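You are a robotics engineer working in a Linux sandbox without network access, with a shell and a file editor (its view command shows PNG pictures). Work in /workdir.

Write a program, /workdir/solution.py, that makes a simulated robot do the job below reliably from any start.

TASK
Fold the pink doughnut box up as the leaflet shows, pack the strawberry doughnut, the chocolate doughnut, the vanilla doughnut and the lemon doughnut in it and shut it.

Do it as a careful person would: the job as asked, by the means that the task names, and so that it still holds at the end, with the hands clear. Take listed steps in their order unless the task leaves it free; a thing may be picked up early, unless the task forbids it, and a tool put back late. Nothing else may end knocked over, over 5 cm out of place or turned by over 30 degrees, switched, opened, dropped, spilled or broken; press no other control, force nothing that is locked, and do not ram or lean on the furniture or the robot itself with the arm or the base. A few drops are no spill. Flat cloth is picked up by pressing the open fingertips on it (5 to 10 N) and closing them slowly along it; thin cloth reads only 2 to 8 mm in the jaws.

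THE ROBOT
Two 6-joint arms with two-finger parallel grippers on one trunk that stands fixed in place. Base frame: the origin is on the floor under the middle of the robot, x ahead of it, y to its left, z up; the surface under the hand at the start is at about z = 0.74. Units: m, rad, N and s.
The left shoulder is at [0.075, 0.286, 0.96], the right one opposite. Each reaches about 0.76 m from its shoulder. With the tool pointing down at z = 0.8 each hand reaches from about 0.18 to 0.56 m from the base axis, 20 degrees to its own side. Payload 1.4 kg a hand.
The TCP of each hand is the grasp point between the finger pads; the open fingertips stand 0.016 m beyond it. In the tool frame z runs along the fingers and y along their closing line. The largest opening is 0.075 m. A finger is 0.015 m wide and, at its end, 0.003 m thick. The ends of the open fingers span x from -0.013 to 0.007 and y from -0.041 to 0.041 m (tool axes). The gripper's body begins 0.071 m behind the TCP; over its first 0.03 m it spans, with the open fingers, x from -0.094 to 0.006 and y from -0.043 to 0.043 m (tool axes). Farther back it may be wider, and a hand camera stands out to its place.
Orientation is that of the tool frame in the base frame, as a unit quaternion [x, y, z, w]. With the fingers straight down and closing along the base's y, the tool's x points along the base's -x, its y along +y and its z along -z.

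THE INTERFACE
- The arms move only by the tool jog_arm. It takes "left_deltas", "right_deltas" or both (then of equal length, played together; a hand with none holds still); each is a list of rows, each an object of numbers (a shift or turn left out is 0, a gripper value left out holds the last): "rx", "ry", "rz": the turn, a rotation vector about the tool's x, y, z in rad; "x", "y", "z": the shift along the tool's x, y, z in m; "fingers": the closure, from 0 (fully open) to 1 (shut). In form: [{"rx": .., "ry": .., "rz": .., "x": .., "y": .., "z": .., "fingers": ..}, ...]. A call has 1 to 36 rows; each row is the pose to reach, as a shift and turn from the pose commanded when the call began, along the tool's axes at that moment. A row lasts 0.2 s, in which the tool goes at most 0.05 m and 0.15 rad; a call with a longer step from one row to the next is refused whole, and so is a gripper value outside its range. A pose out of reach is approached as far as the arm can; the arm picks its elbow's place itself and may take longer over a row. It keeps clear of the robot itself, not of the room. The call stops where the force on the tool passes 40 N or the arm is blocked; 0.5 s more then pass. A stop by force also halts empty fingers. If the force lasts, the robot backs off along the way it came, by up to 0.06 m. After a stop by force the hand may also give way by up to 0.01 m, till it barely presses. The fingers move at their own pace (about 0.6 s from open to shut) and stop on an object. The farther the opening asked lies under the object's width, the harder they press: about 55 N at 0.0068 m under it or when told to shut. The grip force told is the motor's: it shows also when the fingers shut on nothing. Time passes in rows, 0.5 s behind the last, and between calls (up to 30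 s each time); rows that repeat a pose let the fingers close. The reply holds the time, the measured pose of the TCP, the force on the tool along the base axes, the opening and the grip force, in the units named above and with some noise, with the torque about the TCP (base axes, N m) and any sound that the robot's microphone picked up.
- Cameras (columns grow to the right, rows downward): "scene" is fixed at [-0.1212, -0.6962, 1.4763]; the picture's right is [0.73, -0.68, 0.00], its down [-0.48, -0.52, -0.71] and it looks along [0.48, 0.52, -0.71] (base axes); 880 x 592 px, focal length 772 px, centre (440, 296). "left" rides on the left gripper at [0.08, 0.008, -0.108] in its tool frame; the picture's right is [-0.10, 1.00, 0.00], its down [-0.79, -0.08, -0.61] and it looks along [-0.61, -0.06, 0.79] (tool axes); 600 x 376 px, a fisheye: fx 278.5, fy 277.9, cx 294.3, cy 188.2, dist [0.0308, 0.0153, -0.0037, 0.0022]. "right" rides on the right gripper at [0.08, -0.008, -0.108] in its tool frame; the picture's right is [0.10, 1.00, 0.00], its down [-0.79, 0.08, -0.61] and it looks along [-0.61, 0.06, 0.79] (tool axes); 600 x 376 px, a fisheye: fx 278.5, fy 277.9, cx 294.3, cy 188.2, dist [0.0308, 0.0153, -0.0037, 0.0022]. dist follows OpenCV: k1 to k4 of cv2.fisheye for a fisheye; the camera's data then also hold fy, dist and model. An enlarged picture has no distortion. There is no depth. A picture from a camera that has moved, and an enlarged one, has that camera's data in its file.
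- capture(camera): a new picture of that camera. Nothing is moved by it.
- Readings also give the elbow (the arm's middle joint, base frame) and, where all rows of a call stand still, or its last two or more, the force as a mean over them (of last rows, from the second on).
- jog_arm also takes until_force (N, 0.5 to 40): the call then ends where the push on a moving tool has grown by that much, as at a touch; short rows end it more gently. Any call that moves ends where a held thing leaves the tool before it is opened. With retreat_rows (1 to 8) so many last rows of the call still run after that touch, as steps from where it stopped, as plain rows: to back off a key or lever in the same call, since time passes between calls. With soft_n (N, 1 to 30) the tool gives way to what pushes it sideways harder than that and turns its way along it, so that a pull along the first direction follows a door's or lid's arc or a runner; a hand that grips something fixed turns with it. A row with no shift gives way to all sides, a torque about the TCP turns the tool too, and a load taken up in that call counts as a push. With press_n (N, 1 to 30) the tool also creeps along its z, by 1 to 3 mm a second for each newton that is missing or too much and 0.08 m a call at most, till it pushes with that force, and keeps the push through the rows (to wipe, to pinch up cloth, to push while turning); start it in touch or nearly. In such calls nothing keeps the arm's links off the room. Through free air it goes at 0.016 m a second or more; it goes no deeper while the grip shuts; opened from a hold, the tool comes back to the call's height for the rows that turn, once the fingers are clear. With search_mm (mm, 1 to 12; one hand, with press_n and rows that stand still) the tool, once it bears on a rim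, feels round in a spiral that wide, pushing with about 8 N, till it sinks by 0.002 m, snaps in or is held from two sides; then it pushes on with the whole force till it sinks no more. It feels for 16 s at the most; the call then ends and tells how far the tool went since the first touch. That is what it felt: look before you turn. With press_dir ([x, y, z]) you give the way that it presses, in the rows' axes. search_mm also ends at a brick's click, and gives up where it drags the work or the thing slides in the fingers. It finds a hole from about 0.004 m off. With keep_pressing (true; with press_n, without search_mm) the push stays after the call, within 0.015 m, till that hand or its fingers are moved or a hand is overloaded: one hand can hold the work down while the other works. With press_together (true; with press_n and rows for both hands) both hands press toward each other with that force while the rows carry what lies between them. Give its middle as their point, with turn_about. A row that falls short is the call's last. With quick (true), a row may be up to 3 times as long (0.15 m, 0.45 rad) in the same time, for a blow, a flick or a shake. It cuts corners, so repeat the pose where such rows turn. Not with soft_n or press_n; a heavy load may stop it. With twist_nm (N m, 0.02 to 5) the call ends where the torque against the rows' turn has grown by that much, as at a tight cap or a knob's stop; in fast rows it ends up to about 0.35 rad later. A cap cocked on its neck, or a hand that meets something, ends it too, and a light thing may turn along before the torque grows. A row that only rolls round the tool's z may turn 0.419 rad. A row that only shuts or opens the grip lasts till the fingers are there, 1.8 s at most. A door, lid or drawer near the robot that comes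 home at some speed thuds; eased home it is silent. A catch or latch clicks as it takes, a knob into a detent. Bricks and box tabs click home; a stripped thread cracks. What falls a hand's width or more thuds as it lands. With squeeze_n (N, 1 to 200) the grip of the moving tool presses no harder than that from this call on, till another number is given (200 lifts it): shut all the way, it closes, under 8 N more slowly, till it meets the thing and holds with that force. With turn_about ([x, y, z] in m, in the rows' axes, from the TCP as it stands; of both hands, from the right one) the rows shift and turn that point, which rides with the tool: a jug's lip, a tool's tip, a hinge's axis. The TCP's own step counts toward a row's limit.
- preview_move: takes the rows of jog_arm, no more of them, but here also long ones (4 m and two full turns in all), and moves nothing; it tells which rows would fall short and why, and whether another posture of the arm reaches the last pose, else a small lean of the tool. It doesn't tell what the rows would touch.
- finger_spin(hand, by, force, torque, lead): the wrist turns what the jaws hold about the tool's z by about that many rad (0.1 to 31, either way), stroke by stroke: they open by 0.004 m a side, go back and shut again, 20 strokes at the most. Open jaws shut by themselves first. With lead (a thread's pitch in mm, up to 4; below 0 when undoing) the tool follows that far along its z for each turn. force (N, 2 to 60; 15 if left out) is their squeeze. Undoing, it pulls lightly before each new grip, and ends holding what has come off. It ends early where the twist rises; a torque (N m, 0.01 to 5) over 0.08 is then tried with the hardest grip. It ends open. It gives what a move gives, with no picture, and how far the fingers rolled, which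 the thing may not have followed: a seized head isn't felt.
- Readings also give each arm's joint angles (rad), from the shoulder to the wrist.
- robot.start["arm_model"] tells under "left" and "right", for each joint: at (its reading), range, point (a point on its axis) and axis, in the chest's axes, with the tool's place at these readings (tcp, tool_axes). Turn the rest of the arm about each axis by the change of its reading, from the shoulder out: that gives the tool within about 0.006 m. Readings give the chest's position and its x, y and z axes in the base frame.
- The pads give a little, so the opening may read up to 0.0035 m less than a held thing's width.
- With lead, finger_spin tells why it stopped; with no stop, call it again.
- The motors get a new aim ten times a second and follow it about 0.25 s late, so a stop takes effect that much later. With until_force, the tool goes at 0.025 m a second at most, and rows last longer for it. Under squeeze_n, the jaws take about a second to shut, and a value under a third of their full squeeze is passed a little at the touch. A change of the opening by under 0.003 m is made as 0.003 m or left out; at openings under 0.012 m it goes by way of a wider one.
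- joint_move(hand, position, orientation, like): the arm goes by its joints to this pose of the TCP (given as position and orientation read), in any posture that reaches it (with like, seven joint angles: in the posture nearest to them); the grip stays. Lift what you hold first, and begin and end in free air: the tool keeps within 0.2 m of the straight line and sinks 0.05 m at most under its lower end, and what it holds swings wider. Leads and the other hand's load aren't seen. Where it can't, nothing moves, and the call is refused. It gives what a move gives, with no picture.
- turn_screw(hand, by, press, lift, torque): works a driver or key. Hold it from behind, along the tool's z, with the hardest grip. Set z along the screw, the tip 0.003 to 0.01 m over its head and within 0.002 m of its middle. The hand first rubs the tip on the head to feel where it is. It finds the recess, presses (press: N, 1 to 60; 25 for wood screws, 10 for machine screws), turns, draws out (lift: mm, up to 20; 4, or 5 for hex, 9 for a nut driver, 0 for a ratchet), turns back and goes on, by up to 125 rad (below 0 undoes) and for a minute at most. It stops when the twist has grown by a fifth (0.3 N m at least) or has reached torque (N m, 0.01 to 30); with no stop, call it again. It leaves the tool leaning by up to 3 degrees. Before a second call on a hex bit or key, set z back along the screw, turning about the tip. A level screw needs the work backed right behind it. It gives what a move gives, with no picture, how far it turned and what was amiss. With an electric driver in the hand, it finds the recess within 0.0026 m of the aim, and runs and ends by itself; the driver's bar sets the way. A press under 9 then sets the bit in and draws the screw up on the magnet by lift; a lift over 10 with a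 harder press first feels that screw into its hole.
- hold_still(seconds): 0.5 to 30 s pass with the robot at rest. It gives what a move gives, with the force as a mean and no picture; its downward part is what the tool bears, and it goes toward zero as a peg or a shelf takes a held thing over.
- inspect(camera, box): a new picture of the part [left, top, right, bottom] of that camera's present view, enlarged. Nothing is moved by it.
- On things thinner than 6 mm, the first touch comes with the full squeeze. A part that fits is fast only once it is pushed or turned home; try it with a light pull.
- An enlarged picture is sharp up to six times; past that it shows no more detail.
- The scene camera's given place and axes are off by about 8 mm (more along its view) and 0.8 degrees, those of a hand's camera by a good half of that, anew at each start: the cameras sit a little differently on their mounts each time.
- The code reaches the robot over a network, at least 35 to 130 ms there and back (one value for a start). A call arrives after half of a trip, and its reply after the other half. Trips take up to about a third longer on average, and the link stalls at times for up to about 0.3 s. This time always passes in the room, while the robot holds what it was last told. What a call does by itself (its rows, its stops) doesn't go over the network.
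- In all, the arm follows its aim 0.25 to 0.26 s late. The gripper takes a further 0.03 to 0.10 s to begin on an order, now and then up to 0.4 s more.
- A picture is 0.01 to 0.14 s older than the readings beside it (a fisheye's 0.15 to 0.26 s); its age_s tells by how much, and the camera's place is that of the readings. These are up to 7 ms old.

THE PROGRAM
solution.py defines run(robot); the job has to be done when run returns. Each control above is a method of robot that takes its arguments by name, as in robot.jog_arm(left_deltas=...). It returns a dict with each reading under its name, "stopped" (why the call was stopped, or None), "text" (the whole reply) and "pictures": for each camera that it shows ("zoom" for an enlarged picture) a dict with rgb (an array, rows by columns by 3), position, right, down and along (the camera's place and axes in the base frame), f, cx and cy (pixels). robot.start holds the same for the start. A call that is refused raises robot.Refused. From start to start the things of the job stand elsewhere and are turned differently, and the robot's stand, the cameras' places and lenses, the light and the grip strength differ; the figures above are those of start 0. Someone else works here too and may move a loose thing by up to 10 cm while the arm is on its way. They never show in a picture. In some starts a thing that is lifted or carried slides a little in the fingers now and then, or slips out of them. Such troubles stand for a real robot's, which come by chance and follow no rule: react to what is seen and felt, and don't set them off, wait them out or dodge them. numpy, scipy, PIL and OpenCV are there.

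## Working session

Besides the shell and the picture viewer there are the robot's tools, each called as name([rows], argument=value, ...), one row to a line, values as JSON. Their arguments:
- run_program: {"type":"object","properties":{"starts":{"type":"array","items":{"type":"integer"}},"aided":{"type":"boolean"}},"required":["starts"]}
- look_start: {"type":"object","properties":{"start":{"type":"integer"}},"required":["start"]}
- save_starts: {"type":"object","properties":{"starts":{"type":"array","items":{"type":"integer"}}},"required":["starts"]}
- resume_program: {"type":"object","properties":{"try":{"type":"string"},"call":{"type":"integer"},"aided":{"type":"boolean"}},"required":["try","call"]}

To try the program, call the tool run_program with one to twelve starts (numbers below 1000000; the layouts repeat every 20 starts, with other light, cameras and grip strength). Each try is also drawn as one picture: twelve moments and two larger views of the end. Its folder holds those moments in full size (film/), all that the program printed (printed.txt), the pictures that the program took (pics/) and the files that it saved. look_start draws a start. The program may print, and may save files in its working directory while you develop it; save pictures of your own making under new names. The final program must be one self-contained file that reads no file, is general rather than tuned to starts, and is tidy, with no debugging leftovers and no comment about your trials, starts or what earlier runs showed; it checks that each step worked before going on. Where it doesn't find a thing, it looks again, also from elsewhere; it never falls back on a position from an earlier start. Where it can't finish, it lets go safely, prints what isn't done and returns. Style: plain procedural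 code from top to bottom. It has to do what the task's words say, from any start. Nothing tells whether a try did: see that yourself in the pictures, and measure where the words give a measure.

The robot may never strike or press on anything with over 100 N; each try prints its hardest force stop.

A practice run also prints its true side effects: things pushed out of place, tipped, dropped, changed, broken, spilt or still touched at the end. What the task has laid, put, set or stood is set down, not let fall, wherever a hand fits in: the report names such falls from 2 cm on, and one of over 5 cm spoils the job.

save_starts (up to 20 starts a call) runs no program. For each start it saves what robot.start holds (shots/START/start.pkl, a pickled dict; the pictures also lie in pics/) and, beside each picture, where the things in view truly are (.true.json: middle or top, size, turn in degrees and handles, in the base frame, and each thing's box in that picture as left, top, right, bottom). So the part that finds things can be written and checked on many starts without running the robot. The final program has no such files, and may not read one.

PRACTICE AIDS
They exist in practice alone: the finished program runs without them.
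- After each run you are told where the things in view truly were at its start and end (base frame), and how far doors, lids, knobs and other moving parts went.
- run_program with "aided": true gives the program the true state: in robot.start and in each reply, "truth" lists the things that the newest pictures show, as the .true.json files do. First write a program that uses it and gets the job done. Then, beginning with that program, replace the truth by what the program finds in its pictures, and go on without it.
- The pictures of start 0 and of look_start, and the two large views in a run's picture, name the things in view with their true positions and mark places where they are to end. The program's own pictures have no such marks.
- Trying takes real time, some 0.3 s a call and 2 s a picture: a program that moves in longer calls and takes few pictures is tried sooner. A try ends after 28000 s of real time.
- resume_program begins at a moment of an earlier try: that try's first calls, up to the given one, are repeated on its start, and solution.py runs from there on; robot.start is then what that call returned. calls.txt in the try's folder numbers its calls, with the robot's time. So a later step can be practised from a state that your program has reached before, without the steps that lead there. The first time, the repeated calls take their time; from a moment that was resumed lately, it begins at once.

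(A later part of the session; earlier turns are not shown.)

```bash
cd /workdir && cat src/e_move.py src/e_start.py src/j_pack.py; cat dev/dbg.py dev/exp36.py
```

```text
# ---------------------------------------------------------------- moving

OPEN, PINCH = 0.075, 0.001


def tool_pose(point, fingers, front, spot=(0.0, 0.0, TIP)):
    """The tool frame with this spot of it at the point, its z along `fingers` and its x toward `front`."""
    z = unit(fingers)
    y = unit(np.cross(z, front))
    R = np.column_stack([np.cross(y, z), y, z])
    return frame(R, np.asarray(point) - R @ spot)


def friction(load):
    """How far the aim has to lead each joint to move it."""
    return np.array([4, 5, 5, 12, 13, 10]) / 1000 + np.array([0, 1.8, 2.6, 2, 0, 0]) * np.abs(load) / 1000


def aims_for(S, hand, poses, pushes=None):
    """The joint aims that lead the soft arm along these true frames, with these pushes."""
    bias, scale = S["drag"][hand]
    way, before, aims = S["way"][hand], true_joints(S, hand), []
    for k, T in enumerate(poses):
        q = joints_for(hand, T)
        way = np.clip(way + (q - before) / 0.003, -1, 1)
        before = q
        S["push"][hand] = np.zeros(3) if pushes is None else pushes[k]
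        torques = push_torques(hand, q, S["push"][hand])
        load = weight_torques(hand, q) - torques
        aims.append(q - joint_errors(arm_errors(S, hand), load, 0.01 * way) + bias
                    + 0.9 * way * scale * friction(load) + torques / STIFFNESS)
    S["way"][hand] = way
    return aims


def short_steps(S, aims):
    """The rows of joint aims, with more between them where a step is too long: (number of the row, aims)."""
    steps, last = [], {hand: S["aim"][hand] for hand in aims}
    for k in range(max(len(rows) for rows in aims.values())):
        goal = {hand: np.clip(rows[min(k, len(rows) - 1)], JOINT_LOW, JOINT_HIGH) for hand, rows in aims.items()}
        moves = [untwist(inverse(forward(hand, last[hand])) @ forward(hand, goal[hand])) for hand in aims]
        parts = int(max(max(np.linalg.norm(v[:3]) / 0.042, np.linalg.norm(v[3:]) / 0.135) for v in moves)) + 1
        steps += [(k, {hand: last[hand] + (goal[hand] - last[hand]) * (i + 1) / parts for hand in aims})
                  for i in range(parts)]
        last = goal
    return steps


def jog(S, steps, widths, **options):
    """One call of jog_arm with these steps."""
    deltas = {}
    for hand in steps[0][1]:
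        back = inverse(forward(hand, S["aim"][hand]))
        rows = deltas[hand + "_deltas"] = []
        for k, goal in steps:
            rows.append(dict(zip(("x", "y", "z", "rx", "ry", "rz"), untwist(back @ forward(hand, goal[hand])).tolist())))
            if hand in widths:
                S["aimed width"][hand] = widths[hand][min(k, len(widths[hand]) - 1)]
                rows[-1]["fingers"] = float(np.clip(1 - S["aimed width"][hand] / OPEN, 0, 1))
        S["aim"][hand] = steps[-1][1][hand]
    reply = S["robot"].jog_arm(**deltas, **options)
    note_readings(S, reply)
    S["clicks"] += str(reply.get("heard")).count("click")
    return reply


def play(S, aims, widths=None, **options):
    """Send joint aims and openings row by row; goes on after a grip on card has lost its touch, but after no other stop."""
    widths = {hand: np.ravel(values) for hand, values in (widths or {}).items()}
    steps = short_steps(S, aims)
    while steps:
        reply = jog(S, steps[:36], widths, **options)
        if not reply["stopped"] and "out of reach" not in reply["text"]:
            steps = steps[36:]
            continue
        wanted, lost = dict(S["aim"]), HANDS if reply["stopped"] else list(steps[0][1])
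        S["astray"].update(lost)
        S["aim"].update({hand: S["q"][hand].copy() for hand in lost})
        slip = re.search(r"row (\d+).*left the tool", str(reply["stopped"]))
        if not slip or S["carrying"]:
            for hand in lost:
                S["way"][hand], S["push"][hand] = np.zeros(6), np.zeros(3)
            return False
        steps = steps[min(int(slip[1]), len(steps)) - 1:]
        rest = short_steps(S, {hand: [goal.get(hand, wanted[hand]) for _, goal in steps] for hand in HANDS})
        steps = [(steps[k][0], goal) for k, goal in rest]
    return True


def wait(S, seconds):
    note_readings(S, S["robot"].hold_still(seconds=seconds))


def between(A, B, count):
    """Frames from A, left out, to B; the fingertip goes straight."""
    spin = untwist(inverse(A) @ B)[3:]
    a, b = tip_of(A), tip_of(B)
    poses = []
    for share in np.arange(1, count + 1) / count:
        R = A[:3, :3] @ cv2.Rodrigues(spin * share)[0]
        poses.append(frame(R, a + share * (b - a) - TIP * R[:, 2]))
    return poses


def follow(S, hand, poses, width=None, pushes=None, rest=1, **options):
    aims = aims_for(S, hand, poses, pushes)
    return play(S, {hand: aims + aims[-1:] * rest}, None if width is None else {hand: width}, **options)


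def lead(S, hand, poses, widths, most=16):
    """Go from frame to frame against unknown forces: after each, the push grows by what the soft arm gave way."""
    push = S["push"][hand][:3]
    for T, width in zip(poses, np.broadcast_to(widths, len(poses))):
        if not follow(S, hand, [T], width, [push], rest=0):
            return False
        J = np.array([push_torques(hand, S["q"][hand], e) for e in np.eye(3)])
        give = J / STIFFNESS @ J.T + 0.0007 * np.eye(3)
        push = push + 0.6 * np.linalg.solve(give, tip_of(T) - tip_of(true_tool(S, hand)))
        push = push * min(1.0, most / np.linalg.norm(push))
    return True


def glide(S, hand, T, width=None, speed=0.08, rest=2):
    """Go straight to a true frame."""
    now = true_tool(S, hand)
    v = untwist(inverse(now) @ T)
    count = int(max(np.linalg.norm(v[:3]) / (0.2 * speed), np.linalg.norm(v[3:]) / 0.1)) + 1
    return follow(S, hand, between(now, T, count), width, rest=rest)


def arc(hand, A, B):
    """Frames from A, left out, to B, on the way that the joints take evenly."""
    a, b = joints_for(hand, A), joints_for(hand, B)
    v = untwist(inverse(A) @ B)
    count = int(max(np.linalg.norm(v[:3]) / 0.035, np.linalg.norm(v[3:]) / 0.12, np.abs(b - a).max() / 0.12)) + 1
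    return [forward(hand, a + (b - a) * (k + 1) / count) for k in range(count)]


def raised(T, height):
    """The frame lifted till its fingertips are this high over the table."""
    return shifted(T, max(0.0, TABLE + height - tip_of(T)[2]) * UP)


def travel(S, hand, T, width=None, height=0.09):
    """Go up to this height, across, and down to a true frame; tells whether the hand got there."""
    for _ in range(2):
        if hand in S["astray"]:
            withdraw(S, hand)
        now = true_tool(S, hand)
        up, over = raised(now, height), raised(T, height)
        rise, fall = (int(np.linalg.norm(B[:3, 3] - A[:3, 3]) / 0.025 + 0.9) for A, B in ((now, up), (over, T)))
        across = [raised(F, height) for F in arc(hand, up, over)]
        poses = between(now, up, rise) + across + between(over, T, fall + 1)
        widths = width if width is None or not rise else [S["aimed width"][hand]] * rise + [width]
        if follow(S, hand, poses, widths, rest=2) and np.linalg.norm(tip_of(true_tool(S, hand)) - tip_of(T)) < 0.012:
            learn_friction(S, hand)
            return True
        print('travel missed by', 1000 * (tip_of(true_tool(S, hand)) - tip_of(T)), S['reply']['text'][:200])  #dev
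        S["astray"].add(hand)
    return False


def learn_friction(S, hand):
    """Fit the friction to how far the joints lag behind their aims after a free move."""
    q, way = S["q"][hand], S["way"][hand]
    bias, scale = S["drag"][hand]
    size = friction(weight_torques(hand, q))
    miss = (S["aim"][hand] - q - bias - way * scale * size) * (np.abs(way) > 0.99)
    S["drag"][hand] = np.array([bias + 0.15 * miss, np.clip(scale + 0.15 * miss * way / size, 0.4, 2.0)])


def settle(S, hand, T, within=0.0012, tries=3):
    """Correct the aim, in free air, till the fingertip is where this frame has it."""
    for _ in range(tries):
        if np.linalg.norm(tip_of(true_tool(S, hand)) - tip_of(T)) < within:
            return True
        q, lead = S["q"][hand], S["aim"][hand] - S["q"][hand]
        miss = joints_for(hand, T) - true_joints(S, hand)
        bias, scale = S["drag"][hand]
        way = np.sign(miss)
        needed = bias + 0.9 * way * scale * friction(weight_torques(hand, q))
        aim = q + miss + way * np.maximum(way * lead, way * needed)
        moves = np.abs(miss) > 0.0015
        S["way"][hand] = np.where(moves, way, S["way"][hand])
        play(S, {hand: [np.where(moves, aim, S["aim"][hand])] * 2})
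    return False


def find_aim(S, hand):
    """After a stop, in free air: make the arm's aim a known one again."""
    reply = S["reply"]
    try:
        note_readings(S, S["robot"].joint_move(hand=hand, position=list(reply[hand + "_position"]),
                                               orientation=list(reply[hand + "_orientation"]),
                                               like=list(reply[hand + "_joint angles"])))
        S["aim"][hand] = backward(hand, tool_read(reply, hand))[0]
    except S["robot"].Refused:
        step = np.array([0.02, -0.06, -0.05, 0.04, 0.04, 0.04])
        for _ in range(2):
            home, lags = S["aim"][hand].copy(), []
            for aim in (home + step, home):
                play(S, {hand: [aim] * 3})
                lags.append(S["q"][hand] - aim)
            S["aim"][hand] = home + np.mean(lags, axis=0) + S["drag"][hand][0]
    S["way"][hand] = np.zeros(6)
    S["astray"].discard(hand)


def withdraw(S, hand, width=None, distance=0.06):
    """Ease off, draw the fingers back along themselves, and find the aim again if a stop lost it."""
    T = true_tool(S, hand)
    back = unit(UP - T[:3, 2])
    poses = [T] + [shifted(T, share * distance * back) for share in (0.05, 0.2, 0.5, 1.0)]
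    follow(S, hand, poses, width, pushes=[0.4 * S["push"][hand]] + [np.zeros(3)] * 4)
    if hand in S["astray"]:
        find_aim(S, hand)


# ---------------------------------------------------------------- getting to know the place

def find_blank(S):
    """Find the flat blank with any camera, then tie the other cameras to it."""
    pictures = S["robot"].start["pictures"]
    for first in ("right", "scene", "left"):
        x, P = S["x"].copy(), S["P"].copy()
        for k, (value, doubt) in enumerate(zip(search_box(S, first, pictures[first], 0.22, 0.8), (0.02, 0.02, 0.08))):
            expect(S, BOX_AT + k, value, doubt)
        if share_found(fit_box(S, first, pictures[first], 28), least=150) > 0.7:
            for camera in [camera for camera in pictures if camera != first]:
                look(S, camera, picture=pictures[camera], reach=40)
            return True
        S["x"], S["P"] = x, P
    return False


def park(S, hand, height=0.2):
    """Put a hand aside, high over its own part of the table."""
    return travel(S, hand, tool_pose((0.34, 0.24 if hand == "left" else -0.42, TABLE + 0.24), -UP, (-1, 0, 0)), height=height)


def look_down(S, hand, point, height=0.17):
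    """Bring the open hand over a point of the table and take a picture; None if it can't get there."""
    for lean, ahead in product((0, 15, 30, 42), (-0.035, 0.0, 0.035, -0.08)):
        fingers = leaning(lean, (0, ARM_BASE[hand][1] - point[1] + 1e-6))
        T = tool_pose((point[0] + ahead, point[1], TABLE + 0.17), fingers, (-1, 0, 0))
        if at_ease(hand, T):
            return take(S, hand) if travel(S, hand, T, OPEN, height) else None
    return None


def find_tray(S):
    """Note the tray's corners, from the start's pictures or else from above."""
    for camera in ("left", "scene"):
        S["tray"] = see_tray(S, camera, S["robot"].start["pictures"][camera])
        if S["tray"] is not None:
            return True
    for point in ((0.35, 0.15), (0.45, 0.2), (0.33, 0.3), (0.42, 0.05)):
        picture = look_down(S, "left", point)
        S["tray"] = picture and see_tray(S, "left", picture)
        if S["tray"] is not None:
            return True
    return False


def calibrate_arm(S, hand, middle):
    """Learn an arm's errors from pictures of the blank, taken in various postures around a point of the table."""
    s = 1 if hand == "left" else -1
    views = (((0, 60, 140), 20, (0, 1), (-1, 0)), ((-30, 60, 100), 30, (-1, 1), (0, 1)),
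             ((20, 40, 90), 30, (0.3, 1), (0.7, 1)), ((-40, 40, 85), 25, (-1, 0.5), (-1, -0.2)))
    for k, ((x, y, z), lean, toward, front) in enumerate(views):
        T = tool_pose(np.r_[middle, TABLE] + np.array([x, s * y, z]) / 1000,
                      leaning(lean, (toward[0], s * toward[1])), (front[0], s * front[1], 0))
        if at_ease(hand, T) and travel(S, hand, T, OPEN if k < 3 else 0.0):
            seen = look(S, hand, reach=28)
            if k % 2:
                seen = fit_fingertips(S, hand)
            compare(S, 'cal %s %d %s' % (hand, k, seen))  #dev


# ---------------------------------------------------------------- packing the doughnuts

GENTLE_SQUEEZE, CARRY_HEIGHT = 4.0, 0.07
PLACES = np.array([(0.04, -0.04), (-0.04, -0.04), (0.04, 0.036), (-0.04, 0.036)])


def doughnut_grip(middle, bearing, lean):
    """Jaws on either side of a doughnut; the hand's top leans toward its camera, which stands at this bearing."""
    way = np.array([np.cos(np.radians(bearing)), np.sin(np.radians(bearing)), 0.0])
    height = TABLE + DOUGHNUT_MIDDLE + 0.008 * np.sin(np.radians(lean))
    return tool_pose(np.r_[middle, height], leaning(lean, way), way, (-0.005, 0, 0.008))


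def hand_outline(width):
    """Points on the outer edges of the fingers and on the underside of the camera, in the tool frame."""
    depths = np.arange(0, 0.088, 0.004)
    thickness = np.interp(depths, (0, 0.028, 0.064, 0.087), (0.002, 0.007, 0.022, 0.028))
    fingers = [(x, side * (width / 2 + share * t), TIP - depth) for depth, t in zip(depths, thickness)
               for x, share in ((0.005, 1.0), (-0.01 - 0.97 * depth, 0.4)) for side in (-1, 1)]
    return np.array(fingers + list(product(np.arange(0.066, 0.1, 0.008), np.arange(-0.024, 0.025, 0.008), (-0.095,))))


def gap_around(S, T, width, others):
    """How far a hand at this frame keeps from the box's walls and lid and from these doughnuts."""
    points = apply(T, hand_outline(width))
    gaps = [np.max([np.linalg.norm(points[:, :2] - middle, axis=1) - DOUGHNUT_RADIUS,
                    points[:, 2] - TABLE - 0.027], axis=0).min() for middle in others]
    for name, F in panel_frames(crease_angles(S)).items():
        if name != "floor":
            flat = apply(inverse(box_frame(S) @ F), points)
            normals, limits = sides_of(PANELS[name]["outline"])
            beyond = np.maximum((flat[:, :2] @ normals.T - limits).max(axis=1), 0)
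            gaps.append(np.hypot(beyond, flat[:, 2] - CARD / 2).min() - CARD / 2)
    return min(gaps)


def best_bearing(S, hand, middle, lean, width, others):
    """The bearing at which this hand has most room at a doughnut: its worth, and the bearing."""
    home = np.degrees(np.arctan2(*(ARM_BASE[hand][:2] - middle)[::-1]))
    best = (-np.inf, 0.0)
    for off in range(-90, 91, 15):
        T = doughnut_grip(middle, home + off, lean)
        if at_ease(hand, T) and at_ease(hand, raised(T, CARRY_HEIGHT)):
            best = max(best, (min(gap_around(S, T, width, others), 0.012) - 2e-5 * abs(off), home + off))
    return best


def plan_carry(S, hands, middle, place, others):
    """The hand, its lean, and its bearings where it takes a doughnut and where it sets it down; or None."""
    plans = []
    for hand, lean in product(hands, (0, 10, 20, 26, 32)):
        (a, taking), (b, setting) = (best_bearing(S, hand, point, lean, width, others)
                                     for point, width in ((middle, 0.07), (place, 0.062)))
        plans.append((min(a, b) + 0.1 * (a + b) - 1e-4 * lean - 0.004 * (hand != hands[0]), hand, lean, taking, setting))
    print('plan', max(plans))  #dev
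    return max(plans)[1:] if max(plans)[0] > -0.01 else None


def take_doughnut(S, hand, middle, bearing, lean):
    """Look at a doughnut from close by, and close the jaws on it gently; tells whether they hold it."""
    for _ in range(3):
        if not travel(S, hand, raised(doughnut_grip(middle, bearing, lean), 0.06), OPEN, CARRY_HEIGHT):
            return False
        seen = see_doughnuts(S, hand, take(S, hand))
        before, middle = middle, min(seen, key=lambda point: np.linalg.norm(point - middle), default=None)
        if middle is None or np.linalg.norm(middle - before) > 0.045:
            return False
        if np.linalg.norm(middle - before) < 0.012:
            break
    T = doughnut_grip(middle, bearing, lean)
    glide(S, hand, raised(T, 0.034), 0.07)
    settle(S, hand, raised(T, 0.034), 0.002, 2)
    if not (glide(S, hand, T, speed=0.05) and play(S, {hand: [S["aim"][hand]] * 9}, {hand: 0.0}, squeeze_n=GENTLE_SQUEEZE)):
        return False
    sweets(S, 'gripped', hand, middle); S['robot'].inspect(camera=hand, box=[190, 110, 410, 260])  #dev
    return 0.04 < S["width"][hand] < 0.062


def set_doughnut(S, hand, place, bearing, lean):
    """Carry the held doughnut to a place of the box and lower it to the floor; tells whether it was held so far."""
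    def grip():
        return doughnut_grip(apply(box_frame(S), np.r_[place, 0])[:2], bearing, lean)

    if not (travel(S, hand, raised(grip(), CARRY_HEIGHT), height=CARRY_HEIGHT) and S["width"][hand] > 0.04):
        return False
    box_may_have_moved(S, 0.003)
    if not look(S, hand):
        return False
    compare(S, 'over box')  #dev
    done = glide(S, hand, raised(grip(), CARRY_HEIGHT), rest=0) and glide(S, hand, shifted(grip(), -0.001 * UP), speed=0.05)
    sweets(S, 'down', hand, grip()[:2, 3])  #dev
    return done


def carry_doughnut(S, hand, middle, place, lean, taking, setting):
    S["carrying"] = True
    if take_doughnut(S, hand, middle, taking, lean):
        set_doughnut(S, hand, place, setting, lean)
    S["carrying"] = False
    play(S, {hand: [S["aim"][hand]] * 4}, {hand: min(max(S["width"][hand], 0.05) + 0.011, OPEN)}, squeeze_n=200)
    T = true_tool(S, hand)
    follow(S, hand, between(T, raised(T, CARRY_HEIGHT), 5))
    sweets(S, 'left', hand, T[:2, 3])  #dev


# ---- dev helpers
import pickle
np.set_printoptions(precision=1, suppress=True, linewidth=200)
def keep(S, name='S'):
    print('ALERTS', ALERTS)
    pickle.dump({k: v for k, v in S.items() if k not in ('robot', 'reply', 'dbg', 'dbg2')}, open(name + '.pkl', 'wb'))
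def truth(S, r=None):
    r = r or S['robot'].capture(camera='scene')
    d = {}
    for t in r.get('truth', []):
        n = t['name'].replace('pink doughnut box', '').strip() or 'box'
        n = n.replace('right', 'near').replace('left', 'far').replace(' wall', '').replace('wall ', '').replace('lid ', '')
        d[n] = t
    return d
def tell(S, label='', r=None):
    d = truth(S, r)
    b = d.get('box')
    print('%.0f' % S['reply']['time'], label, {k: v['now'] for k, v in d.items() if abs(v.get('now', 0)) > 0.5},
          (b['centre'], round((b['yaw'] + 360) % 360 - 180, 1), b['tilt']) if b else '')
    return d
def snap(S, point=(0, 0, 0.03), half=0.13):
    c = S.setdefault('scene0', {k: v for k, v in S['robot'].start['pictures']['scene'].items() if k != 'rgb'}) if 'scene0' not in S else S['scene0']
    P = apply(inverse(camera_frame(c)), apply(box_frame(S), point)); u, v = project(c, P); h = c['f'] * half / P[2]
    return S['robot'].inspect(camera='scene', box=[int(max(0, u - 1.486 * h)), int(max(0, v - h)), int(min(880, u + 1.486 * h)), int(min(592, v + h))])
def tip(S, hand, spot=(0, 0, TIP)):
    return 1000 * apply(inverse(box_frame(S)) @ true_tool(S, hand), spot)
def BP(S, point, fingers, front, spot=(0.0, 0.0, TIP)):
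    return box_frame(S) @ tool_pose(np.array(point) / 1000, fingers, front, spot)
def lean(degrees, toward):
    """finger direction when the hand's top leans toward this horizontal direction"""
    a = np.radians(degrees)
    return -np.cos(a) * UP - np.sin(a) * unit(np.r_[toward, 0.0])
def init_truth(S):
    t = truth(S, S['robot'].start)['box']
    for k, (v, s) in enumerate(zip((*t['centre'][:2], np.radians((t['yaw'] + 360) % 360 - 180)), (0.01, 0.01, 0.03))):
        expect(S, BOX_AT + k, v, s)
PARK = {'left': np.array([-0.3, 0.1, 1.5, 1.4, 0, 0]), 'right': np.array([-0.3, 0.1, 1.5, 1.4, 0, 0])}
def calibrate(S):
    for h in HANDS:
        print(h, share_found(fit_box(S, h, S['robot'].start['pictures'][h], 40)))
    print('scene', share_found(fit_box(S, 'scene', S['robot'].start['pictures']['scene'], 28)))
    for h, s in (('left', 1), ('right', -1)):
        o = 'left' if h == 'right' else 'right'
        swing_arms(S, {o: PARK[o]})
        for k, (p, f, x) in enumerate((((0, 60 * s, 130), lean(20, (0, s)), (-1, 0, 0)), ((-30, 60 * s, 90), lean(30, (-1, s)), (0, s, 0)), ((20, 40 * s, 80), lean(30, (.3, s)), (.7, s, 0)), ((-60, 40 * s, 70), lean(25, (-1, s * .5)), (-1, -.2 * s, 0)))):
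            q, room = backward(h, BP(S, p, f, x))
            if room < 0.05:
                print('no reach', h, k); continue
            swing_arms(S, {h: q}, {h: 0.075 if k < 3 else 0.0}); learn_friction(S, h)
            before = tip(S, h)
            print(h, k, 'miss', before - p, '%.2f' % share_found(fit_box(S, h, take(S, h), 28)), tip(S, h) - before, fit_fingertips(S, h) if k in (1, 3) else '')
        print(arm_errors(S, h)[:12] * 1000, S['drag'][h] * [[1000], [1]])
    print(S['x'][BOX_AT:BOX_AT + 3] * 1000)
def load(robot, path):
    S = pickle.load(open('/workdir/runs/' + path, 'rb')); S['robot'] = robot; S['reply'] = robot.start
    S.setdefault('push', {h: np.zeros(3) for h in HANDS}); S.setdefault('astray', set()); S.setdefault('clicks', 0); S.setdefault('wood', {}); S.setdefault('carrying', False); S.setdefault('aimed width', dict(S['width']))
    return S
def cal2(S):
    S['scene0'] = {k: v for k, v in S['robot'].start['pictures']['scene'].items() if k != 'rgb'}
    calibrate(S)
LOG = []; ALERTS = []
_note = note_readings
def note_readings(S, reply):
    _note(S, reply)
    if 'short' in reply.get('text', ''): print('TEXT', [l[:5] + l[52:170] for l in reply['text'].split('\n') if 'short' in l]); ALERTS.append('%.0f short' % reply['time'])
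    if reply.get('stopped'): ALERTS.append('%.0f %s' % (reply['time'], reply['stopped'][:70]))
    if len(S['aim']) == 2:
        LOG.append({'reply': {k: v for k, v in reply.items() if k not in ('pictures', 'text')}, **{k: {h: np.copy(S[k][h]) for h in HANDS} for k in ('aim', 'q', 'way', 'push')}, 'x': S['x'].copy()})
        pickle.dump(LOG, open('log.pkl', 'wb'))
def wrench(S, h):
    q = S['q'][h]; T, points, axes = arm_chain(h, q)
    J = np.c_[np.cross(axes, apply(T, (0, 0, TIP)) - points), axes]
    return np.linalg.solve(J, STIFFNESS * (S['aim'][h] - q))
def swing_arms(S, goals, widths=None):
    for h, q in goals.items(): travel(S, h, forward(h, q), widths and widths[h])
def trace(S, label, name=None, hand='right'):
    d = truth(S, S['reply']); b = d.get('box'); out = ['%.0f' % S['reply']['time'], label]
    if name:
        w = S['width'][hand]; T = inverse(crease_frame(S, name)) @ true_tool(S, hand)
        out += ['w %.1f' % (w * 1000), S['reply'][hand + '_gripper_force'], 1000 * apply(T, (0, 0, TIP)), S['reply'][hand + '_wrist_force'], d[name]['now'] if name in d else '?']
    if b: out += [1000 * (np.array(b['centre'][:2]) - S['x'][BOX_AT:BOX_AT + 2]), '%.0f' % ((b['yaw'] + 360) % 360 - 180 - np.degrees(S['x'][BOX_AT + 2]))]
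    print(*out)
def compare(S, label=''):
    d = truth(S, S['reply']); b = d.get('box')
    print('%.0f' % S['reply']['time'], label, S.get('share'), ' '.join('%s %.0f/%.0f' % (k, degrees_of(S, k), v['now']) for k, v in d.items() if k in CREASES and (abs(v['now'] - degrees_of(S, k)) > 2.5 or k in label)),
          S['x'][BOX_AT:BOX_AT + 2] * 1000, '%.1f' % np.degrees(S['x'][BOX_AT + 2]), (b['centre'][:2], (b['yaw'] + 360) % 360 - 180) if b else '')
def _blob():
    B = [(0.082, 0, -0.113, 0.026), (0.05, 0, -0.12, 0.014), (0.02, 0, -0.12, 0.014)]
    B += [(x, y, -0.09, 0.02) for x in (-0.075, -0.044, -0.013) for y in (-0.04, -0.013, 0.013, 0.04)]
    B += [(-0.044, 0, z, 0.036) for z in (-0.12, -0.145, -0.17, -0.195)]
    return np.array(B)
BLOB = _blob()
def spheres(hand, q, w):
    T, points, axes = arm_chain(hand, q)
    F = [(x, s * (w / 2 + r), z, r) for s in (1, -1) for z, r, xs in ((0.013, 0.002, (0.003, -0.011)), (0.0, 0.003, (0.002, -0.012, -0.024)), (-0.015, 0.005, (0, -0.018, -0.036)), (-0.035, 0.008, (-0.003, -0.027, -0.052)), (-0.055, 0.012, (-0.007, -0.037, -0.067))) for x in xs]
    B = np.r_[BLOB, F]
    arm = [np.r_[a + t * (b - a), r] for a, b, r in zip(points[1:4], points[2:5], (0.066, 0.056, 0.042)) for t in np.linspace(0, 1, 8)]
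    return np.r_[np.c_[apply(T, B[:, :3]), B[:, 3]], arm]
def clearance(qs, ws):
    A, B = (spheres(h, qs[h], ws[h]) for h in HANDS)
    D = np.linalg.norm(A[:, None, :3] - B[None, :, :3], axis=2) - A[:, None, 3] - B[None, :, 3]
    return D.min(), np.unravel_index(D.argmin(), D.shape)
_play = play
def play(S, aims, widths=None, **options):
    n = max(len(r) for r in aims.values())
    c = min(clearance({h: (aims[h][min(k, len(aims[h]) - 1)] if h in aims else S['q'][h]) + arm_errors(S, h)[:6] for h in HANDS}, S['width']) for k in range(n))
    if c[0] < 0.005: print('CLEARANCE %.0f' % (1000 * c[0]), [int(i) for i in c[1]])
    return _play(S, aims, widths, **options)
def ftrace(S, label):
    d = truth(S); b = d.get('box'); T = inverse(box_frame(S)) @ true_tool(S, 'left'); w = S['width']['left']
    tips = sorted([1000 * apply(T, (0.005, k * w / 2, TIP))[1:] for k in (1, -1)], key=lambda p: p[0])
    print(label, *tips, S['reply']['left_gripper_force'], [round(d[k]['now']) if k in d else '?' for k in ('front', 'top', 'inner')], 1000 * (np.array(b['centre'][:2]) - S['x'][BOX_AT:BOX_AT + 2]), (b['yaw'] + 360) % 360 - 180, b['tilt'])
def load_at(robot, run):
    """state of an earlier run at the moment from which this one resumes"""
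    S = load(robot, run + '/S.pkl')
    L = pickle.load(open('/workdir/runs/' + run + '/log.pkl', 'rb'))
    e = min(L, key=lambda e: abs(e['reply']['time'] - robot.start['time']))
    print('resumed at', e['reply']['time'], robot.start['time'])
    for k in ('aim', 'q', 'way', 'push'): S[k] = {h: np.copy(e[k][h]) for h in HANDS}
    S['x'] = e['x'].copy(); S['width'] = {h: e['reply'][h + '_grip_width'] for h in HANDS}; S['astray'] = set()
    return S
def noise(S):
    return [l[:200] for l in S['reply']['text'].split('\n') if not l.startswith(('left', 'right', 'chest', 'time', 'stops'))]
def set_truth(S, doubt=3):
    d = truth(S)
    for k, v in d.items():
        if k in CREASES: expect_crease(S, k, v['now'], doubt)
    b = d['box']
    for k, (v, s) in enumerate(zip((*b['centre'][:2], np.radians((b['yaw'] + 360) % 360 - 180)), (0.003, 0.003, 0.02))):
        expect(S, BOX_AT + k, v, s)
def angles(S, label='', names=('front', 'top', 'inner')):
    said = noise(S); d = truth(S); b = d.get('box')
    print('%.0f' % S['reply']['time'], label, [d[k]['now'] if k in d else '?' for k in names], 1000 * (np.array(b['centre'][:2]) - S['x'][BOX_AT:BOX_AT + 2]) if b else '', b and b['tilt'], *said)
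def sweets(S, label, hand, middle):
    r = S['reply']; d = truth(S); D = [v for k, v in d.items() if k.endswith(' doughnut')]
    v = min(D, key=lambda v: np.linalg.norm(np.array(v['centre'][:2]) - middle)) if D else None
    print('%.0f' % r['time'], label, 'w %.1f' % (1000 * S['width'][hand]), r[hand + '_gripper_force'], 'tip', 1000 * (tip_of(true_tool(S, hand)) - np.r_[middle, TABLE]), *([v['name'][:4], 1000 * (np.array(v['centre']) - np.r_[middle, TABLE]), v['tilt']] if v else []))
def run(robot):
    S = load(robot, '054_start17/S.pkl')
    for m, place in (((0.454, 0.154), (0.04, 0.1)), ((0.501, 0.168), (-0.04, 0.1)), ((0.423, 0.26), (-0.02, 0.02))):
        m = np.array(m); place = np.array(place)
        plan = plan_carry(S, ('left',), m, apply(box_frame(S), np.r_[place, 0])[:2], [np.array(o) for o in ((0.463, 0.081), (0.501, 0.168)) if np.linalg.norm(o - m) > 0.02])
        if plan: carry_doughnut(S, plan[0], m, place, *plan[1:])
    keep(S)
```

```bash
cd /workdir && cat src/f_fold.py src/g_ears.py src/h_front.py
```

```text
# ---------------------------------------------------------------- folding a panel that lies on the table
# A crease keeps only a part of the angle at which it is held for some seconds, so each fold goes well past its mark.

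CREASE_TIME, CREASE_TORQUE = 5.0, 0.22


def kept(degrees):
    """The angle to which a crease springs back from this one."""
    return max(0.0, 0.68 * (degrees - 17))


def panel_length(name):
    """How far the middle of a panel's free edge lies from its crease."""
    return {"side": 0.0474, "inner": 0.0449, "flap": 0.0392}[name.split()[-1]]


def straddle_pose(H, side, inner, width, tilt, height=CARD / 2):
    """Jaws across the crease of frame H, the inner pad's tip so far out from it, the hand's top tilted inward."""
    R = folded(tilt)[:3, :3]
    return H @ tool_pose((inner, 0, height) + R[:, 0] * width / 2, -R[:, 2], (0, side, 0))


def straddle_push(H, down, inward, arm=0.0, lift=0.0):
    """A push down at `arm` inward of the fingertips' middle, one inward, and a torque that folds."""
    return np.r_[-down * UP - inward * H[:3, 0], -(arm * down + lift) * H[:3, 1]]


def about_crease(H, T, degrees):
    return H @ folded(degrees) @ inverse(H) @ T


def best_side(H):
    """Which way along the crease the hand's camera has to stand for the arm to be most at ease."""
    return max((1, -1), key=lambda side: min(backward("right", straddle_pose(H, side, 0, 0.05, tilt))[1]
                                             for tilt in (0, 20, 35)))


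def widest_turn(H, T, most, push):
    """How far, up to `most`, the right hand can turn about the crease while it pushes."""
    for degrees in np.arange(most, 20, -2):
        q, room = backward("right", about_crease(H, T, degrees))
        if room > 0.05 and room_at(q + push_torques("right", q, push) / STIFFNESS) > 0.04:
            return degrees
    return 20.0


def hover_at(S, name):
    """Bring the right hand over a crease and look at it from there."""
    for _ in range(3):
        H = crease_frame(S, name)
        travel(S, "right", straddle_pose(H, best_side(H), -0.02, 0.07, 0, 0.065), 0.07, height=0.065)
        box_may_have_moved(S, 0.003)
        seen = look(S, "right")
        compare(S, 'hover')  #dev
        if not seen:
            look(S, "scene")
        elif np.linalg.norm(crease_frame(S, name)[:3, 3] - H[:3, 3]) < 0.015:
            return True
    return False


def land(S, T, width):
    """Set the right hand's fingertips down lightly."""
    return (glide(S, "right", shifted(T, 0.012 * UP), width)
            and follow(S, "right", between(true_tool(S, "right"), T, 2) + [T], pushes=[0 * UP, 0 * UP, -5 * UP]))


def bite(S, name, most):
    """Press one fingertip into the crease, close the other on the panel's edge, and turn both about the crease."""
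    H, angle = crease_frame(S, name), degrees_of(S, name)
    side, flat = best_side(H), angle < 6
    edge = apply(folded(angle), (panel_length(name), 0, -CARD / 2))[0]
    inner, tilt, share = (0.001, -3.6, 0.7) if flat else (-0.001, -2.0, 1.0)
    width = edge - inner
    if not (land(S, straddle_pose(H, side, inner - 0.008, width + 0.012, 0.85 * tilt), width + 0.012)
            and follow(S, "right", [straddle_pose(H, side, inner - 0.002, width, tilt)] * 3,
                       (width + 0.006, width), pushes=[-5 * UP] * 3, rest=0)):
        return withdraw(S, "right")
    middle = tip_of(inverse(H) @ true_tool(S, "right"))[0]
    H = H @ frame(p=(middle + S["width"]["right"] / 2 - edge - 0.001, 0, 0))
    T = straddle_pose(H, side, inner, width, tilt)
    pressing = [straddle_push(H, down, inward, share * width / 2) for down, inward in ((12, 0), (28, 0), (28, 6))]
    if follow(S, "right", [T] * 6, [width] * 4 + [width - 0.004], pushes=pressing + pressing[-1:] * 3, rest=0):
        trace(S, 'shut', name)  #dev
        turns = np.linspace(0, widest_turn(H, T, most, -20 * UP), 7)[1:]
        pushes = [straddle_push(H, 28 - d / 5, 6 - d / 8, width / 2 * np.cos(np.radians(d)), CREASE_TORQUE) for d in turns]
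        if follow(S, "right", [about_crease(H, T, d) for d in turns], pushes=pushes, rest=0):
            trace(S, 'turned %.0f' % turns[-1], name)  #dev
            wait(S, CREASE_TIME - 1)
            trace(S, 'held', name)  #dev
        expect_crease(S, name, kept(angle + turns[-1]), 10)
    withdraw(S, "right", width + np.array([-0.004, -0.004, 0.003, 0.009, 0.015]))


def raise_edge(S, name, degrees, most=44):
    """Bite till the panel stays at least so far up."""
    for _ in range(7):
        if not hover_at(S, name):
            return False
        if degrees_of(S, name) >= degrees:
            return True
        bite(S, name, most)
    return False


def clamp(S, name, depth=0.012):
    """Close the jaws on the faces of a panel that stands part way up, which brings it upright."""
    H, angle = crease_frame(S, name), degrees_of(S, name)
    side, tilt = best_side(H), -np.clip(50 - angle, 3, 18)
    edge = apply(folded(angle), (panel_length(name), 0, -CARD / 2))
    rise = max(0.0, edge[0] * np.sin(np.radians(-tilt)) - 0.001)
    inner = rise / np.tan(np.radians(angle)) - 0.002
    gap = edge[0] - inner + 0.014
    if not land(S, straddle_pose(H, side, inner - 0.006, gap, -3, CARD / 2 + 0.5 * rise), gap):
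        return False
    widths = np.r_[gap - 0.008, np.linspace(gap - 0.014, PINCH, 7)]
    shares = np.minimum(widths / 0.025, 1)
    poses = [straddle_pose(H, side, share * (inner + CARD / 2) - CARD / 2, max(width, CARD), share * tilt,
                           share * (rise + CARD / 2) + (1 - share) * depth) for width, share in zip(widths, shares)]
    done = follow(S, "right", poses, widths, pushes=[-9 * share * UP for share in shares], rest=2)
    trace(S, 'clamped', name)  #dev
    return done and 0.0012 < S["width"]["right"] < 0.005


def note_held_box(S, name):
    """The upright panel lies between the jaws: move the estimate of the box there."""
    H = crease_frame(S, name)
    T = inverse(H) @ true_tool(S, "right")
    tip = tip_of(T)
    S["x"][BOX_AT:BOX_AT + 2] += (tip[0] - tip[2] * T[0, 2] / T[2, 2]) * H[:2, 0]
    box_may_have_moved(S, 0.003)


def drag_box(S, hand, goal):
    """Slide the box, held by a wall, to this place and turn."""
    T = true_tool(S, hand)
    end = on_table(*goal) @ inverse(box_frame(S)) @ T
    count = int(max(np.linalg.norm(end[:3, 3] - T[:3, 3]) / 0.012, abs(goal[2] - S["x"][BOX_AT + 2]) / 0.04)) + 2
    follow(S, hand, between(T, end, count), pushes=[-3 * UP] * count, rest=4)
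    B = true_tool(S, hand) @ inverse(T) @ box_frame(S)
    S["x"][BOX_AT:BOX_AT + 3] = B[0, 3], B[1, 3], np.arctan2(B[1, 0], B[0, 0])
    box_may_have_moved(S, 0.004)


def overfold_side(S, name):
    """Turn the held side far inward, let its crease set, and let go of it upright."""
    H = crease_frame(S, name)
    side = np.sign(true_tool(S, "right")[:3, 0] @ H[:3, 1])
    T = straddle_pose(H, side, -CARD / 2, CARD, 0, 0.013)
    push = straddle_push(H, 3, 0, lift=CREASE_TORQUE)
    turns = np.linspace(0, widest_turn(H, T, 54, push), 9)
    if follow(S, "right", [about_crease(H, T, d) for d in turns], pushes=[push] * 9):
        trace(S, 'over %.0f' % turns[-1], name)  #dev
        wait(S, CREASE_TIME + 2)
        follow(S, "right", [about_crease(H, T, d) for d in np.r_[turns[-2::-1], -4]])
    expect_crease(S, name, kept(90 + turns[-1]), 6)
    follow(S, "right", [true_tool(S, "right")] * 2, (0.01, 0.02), rest=0)
    withdraw(S, "right")


def fold_side(S, name, goal=None):
    """Fold a side up; with a goal, use it as the handle by which the box is brought there."""
    for _ in range(4):
        if not raise_edge(S, name, 33):
            return False
        if degrees_of(S, name) > 76:
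            return True
        if clamp(S, name):
            note_held_box(S, name)
            if goal is not None:
                drag_box(S, "right", goal)
            overfold_side(S, name)
        else:
            expect_crease(S, name, degrees_of(S, name) + 5, 10)
            withdraw(S, "right", 0.05)
    return False


# ---------------------------------------------------------------- holding the box down, and folding the ears

def leaning(degrees, toward):
    """The fingers' direction when the hand's top leans so far toward this level direction."""
    return -np.cos(np.radians(degrees)) * UP - np.sin(np.radians(degrees)) * unit(np.r_[toward[:2], 0.0])


def hold_down(S, hand, T, width, force):
    """Press the fingertips on the card, and leave them so."""
    return (travel(S, hand, shifted(T, 0.02 * UP), width)
            and follow(S, hand, between(true_tool(S, hand), T, 3) + [T] * 2,
                       pushes=[-share * force * UP for share in (0, 0, 0.3, 0.7, 1)]))


def end_grip(S, name, side, degrees):
    """Jaws on an ear's faces from above; the hand's camera stands beyond its end (side 1) or its crease (-1)."""
    F = crease_frame(S, name, degrees)
    down = -np.sign(F[2, 1])
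    return F @ tool_pose((0.037 + 0.01 * side, -0.003 * down, 0), (0, down, 0), (side, 0, 0))


def roll_ear(S, name):
    """Take an ear from above, turn it far inward, let its crease set, and let go of it square to its side."""
    turns = np.linspace(degrees_of(S, name), 154, 21)
    side = max((1, -1), key=lambda side: min(backward("right", end_grip(S, name, side, d))[1] for d in turns))
    travel(S, "right", shifted(end_grip(S, name, side, turns[0]), 0.04 * UP), 0.024, height=0.075)
    if not look(S, "right"):
        return False
    compare(S, name)  #dev
    T = end_grip(S, name, side, degrees_of(S, name))
    if (glide(S, "right", T @ frame(p=(0, 0, -0.025)), rest=0) and glide(S, "right", T, rest=1)
            and follow(S, "right", [T] * 2, PINCH) and S["width"]["right"] > 0.0012):
        trace(S, 'gripped', name)  #dev
        if follow(S, "right", [end_grip(S, name, side, d) for d in turns]):
            trace(S, 'rolled', name)  #dev
            wait(S, CREASE_TIME)
            follow(S, "right", [end_grip(S, name, side, d) for d in np.linspace(turns[-1], 90, 9)], rest=0)
        expect_crease(S, name, 88, 8)
    follow(S, "right", [true_tool(S, "right")] * 2, 0.016, rest=0)
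    withdraw(S, "right", distance=0.045)
    return True


def fold_ears(S):
    """Fold the four ears in, while the left hand holds the blank by its front end."""
    for side, x in (("far", -0.07), ("near", 0.04)):
        T = box_frame(S) @ tool_pose((x, 0.178, CARD), leaning(42, (0, 1)), (-1, 0, 0))
        hold_down(S, "left", T, 0.0, 12)
        for name in (side + " back ear", side + " front ear"):
            roll_ear(S, name)
        if side == "far":
            travel(S, "right", shifted(end_grip(S, "near back ear", -1, 0), 0.04 * UP), 0.024, height=0.075)
        withdraw(S, "left")


# ---------------------------------------------------------------- the front wall

# The left hand's way over the front wall: its inner fingertip's y and z and its opening in mm, and its lean in degrees.
SWEEP = np.array([(206, 4, 0, 40), (186, 4, 0, 40), (184, 17, 0, 40), (179, 35, 0, 40), (168, 52, 0, 40),
                  (153, 65, 0, 40), (137, 74, 10, 40), (120, 80, 22, 40), (101, 84, 35, 40), (84, 83, 47, 40),
                  (73, 76, 55, 40), (66, 66, 56, 40), (62, 55, 53, 32)], float)
# And on down, astride the wall, with the downward push in N.
CATCH = np.array([(63, 43, 46, 24, 6), (65, 31, 39, 17, 9), (68, 21, 34, 12, 12), (75, 15, 26, 10, 12)], float)
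DESCENT = np.array([(76, 8, 24, 0, 13), (78, 4, 22, 0, 15), (83, 4, 16, 0, 11), (86, 4, 12.5, 0, 8)], float)


def front_pose(S, y, z, width, lean):
    """The left hand across the front wall (in mm): it leans outward or, to leave room, toward the near side."""
    T = tool_pose((0.004, y / 1000, z / 1000), leaning(lean, (0, 1)), (-1, 0, 0), (0, 0, 0))
    corner = np.array([0.005, -np.sign(T[1, 1]) * width / 2000, TIP])
    return box_frame(S) @ T @ frame(turn((0, -1, 0), np.radians(30 * (1 - lean / 40)))) @ frame(p=-corner)


def halved(stations):
    """The stations after the first, with one more between each two."""
    steps = np.arange(0.5, len(stations) - 0.9, 0.5)
    return np.column_stack([np.interp(steps, range(len(stations)), column) for column in stations.T])


def push_down_astride(S, stations):
    for *station, down in stations:
        if not follow(S, "left", [front_pose(S, *station)] * 2, station[2] / 1000, [-down * UP] * 2):
            return False
        ftrace(S, '%d %d' % tuple(station[:2]))  #dev
    return True


def sweep_front(S):
    """Lift the front wall by its lip, curl its inner wall over the ears, and end astride both."""
    if not travel(S, "left", front_pose(S, 206, 35, 0, 40), 0.0):
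        return False
    box_may_have_moved(S, 0.002)
    look(S, "left")
    compare(S, 'front')  #dev
    stations = halved(SWEEP)
    if not (glide(S, "left", front_pose(S, *SWEEP[0]))
            and lead(S, "left", [front_pose(S, *station) for station in stations], stations[:, 2] / 1000)
            and push_down_astride(S, CATCH)):
        return False
    for name, degrees, doubt in (("front", 90.5, 1), ("top", 30, 12), ("inner", 120, 6),
                                 ("near side", 86, 2), ("far side", 86, 2)):
        expect_crease(S, name, degrees, doubt)
    return True


def draw_box(S, goal):
    """Slide the box by its front wall to this place and turn, and go down astride that wall."""
    start, poses = S["x"][BOX_AT:BOX_AT + 3].copy(), []
    height = 1000 * (tip_of(true_tool(S, "left"))[2] - TABLE)
    for share in np.r_[np.linspace(0, 1, 9), 1]:
        S["x"][BOX_AT:BOX_AT + 3] = start + share * (goal - start)
        poses.append(front_pose(S, 78, height, 20, 10 * (1 - share)))
    S["push"]["left"] = -3 * UP
    lead(S, "left", poses, 0.02, most=8)
    ftrace(S, 'drawn')  #dev
    return push_down_astride(S, DESCENT) and tip_of(true_tool(S, "left"))[2] < TABLE + 0.015


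def press_tabs(S):
    """Press on the front wall's top with the right hand, the left one setting the inner wall, till both tabs click."""
    def pose(y, z):
        return box_frame(S) @ tool_pose((0.062, y, z), leaning(24, (1, -1)), (-0.5, -1, 0), (-0.003, 0, TIP))

    S["clicks"] = 0
    expect_crease(S, "top", 50, 10)
    box_may_have_moved(S, 0.007)
    travel(S, "right", pose(0.03, 0.075), 0.0, height=0.07)
    for _ in range(3):
        glide(S, "right", pose(0.088, 0.075))
        box_may_have_moved(S, 0.002)
        look(S, "right")
        compare(S, 'press')  #dev
        glide(S, "right", pose(0.089, 0.063))
        settle(S, "right", pose(0.089, 0.061))
        if follow(S, "right", [pose(0.089, 0.052)] * 8, pushes=-np.outer((3, 6, 10, 15, 20, 24, 27, 27), UP)):
            print(tip(S, 'right'), S['reply']['right_wrist_force'], end=' '); angles(S)  #dev
            for width in (0.006, 0.0125, 0.006, 0.016):
                if S["clicks"] < 2:
                    play(S, {"left": [S["aim"]["left"]] * 4}, {"left": width})
                    angles(S, width)  #dev
        withdraw(S, "right", distance=0.025)
        expect_crease(S, "top", 75, 8)
        expect_crease(S, "inner", 103, 8)
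        if S["clicks"] >= 2:
            break
    travel(S, "right", pose(-0.05, 0.1), height=0.07)
    return S["clicks"] >= 2


def hold_floor(S):
    T = box_frame(S) @ tool_pose((0, -0.05, CARD), leaning(25, (0, -1)), (0, -1, 0))
    return hold_down(S, "right", T, 0.07, 22)
```

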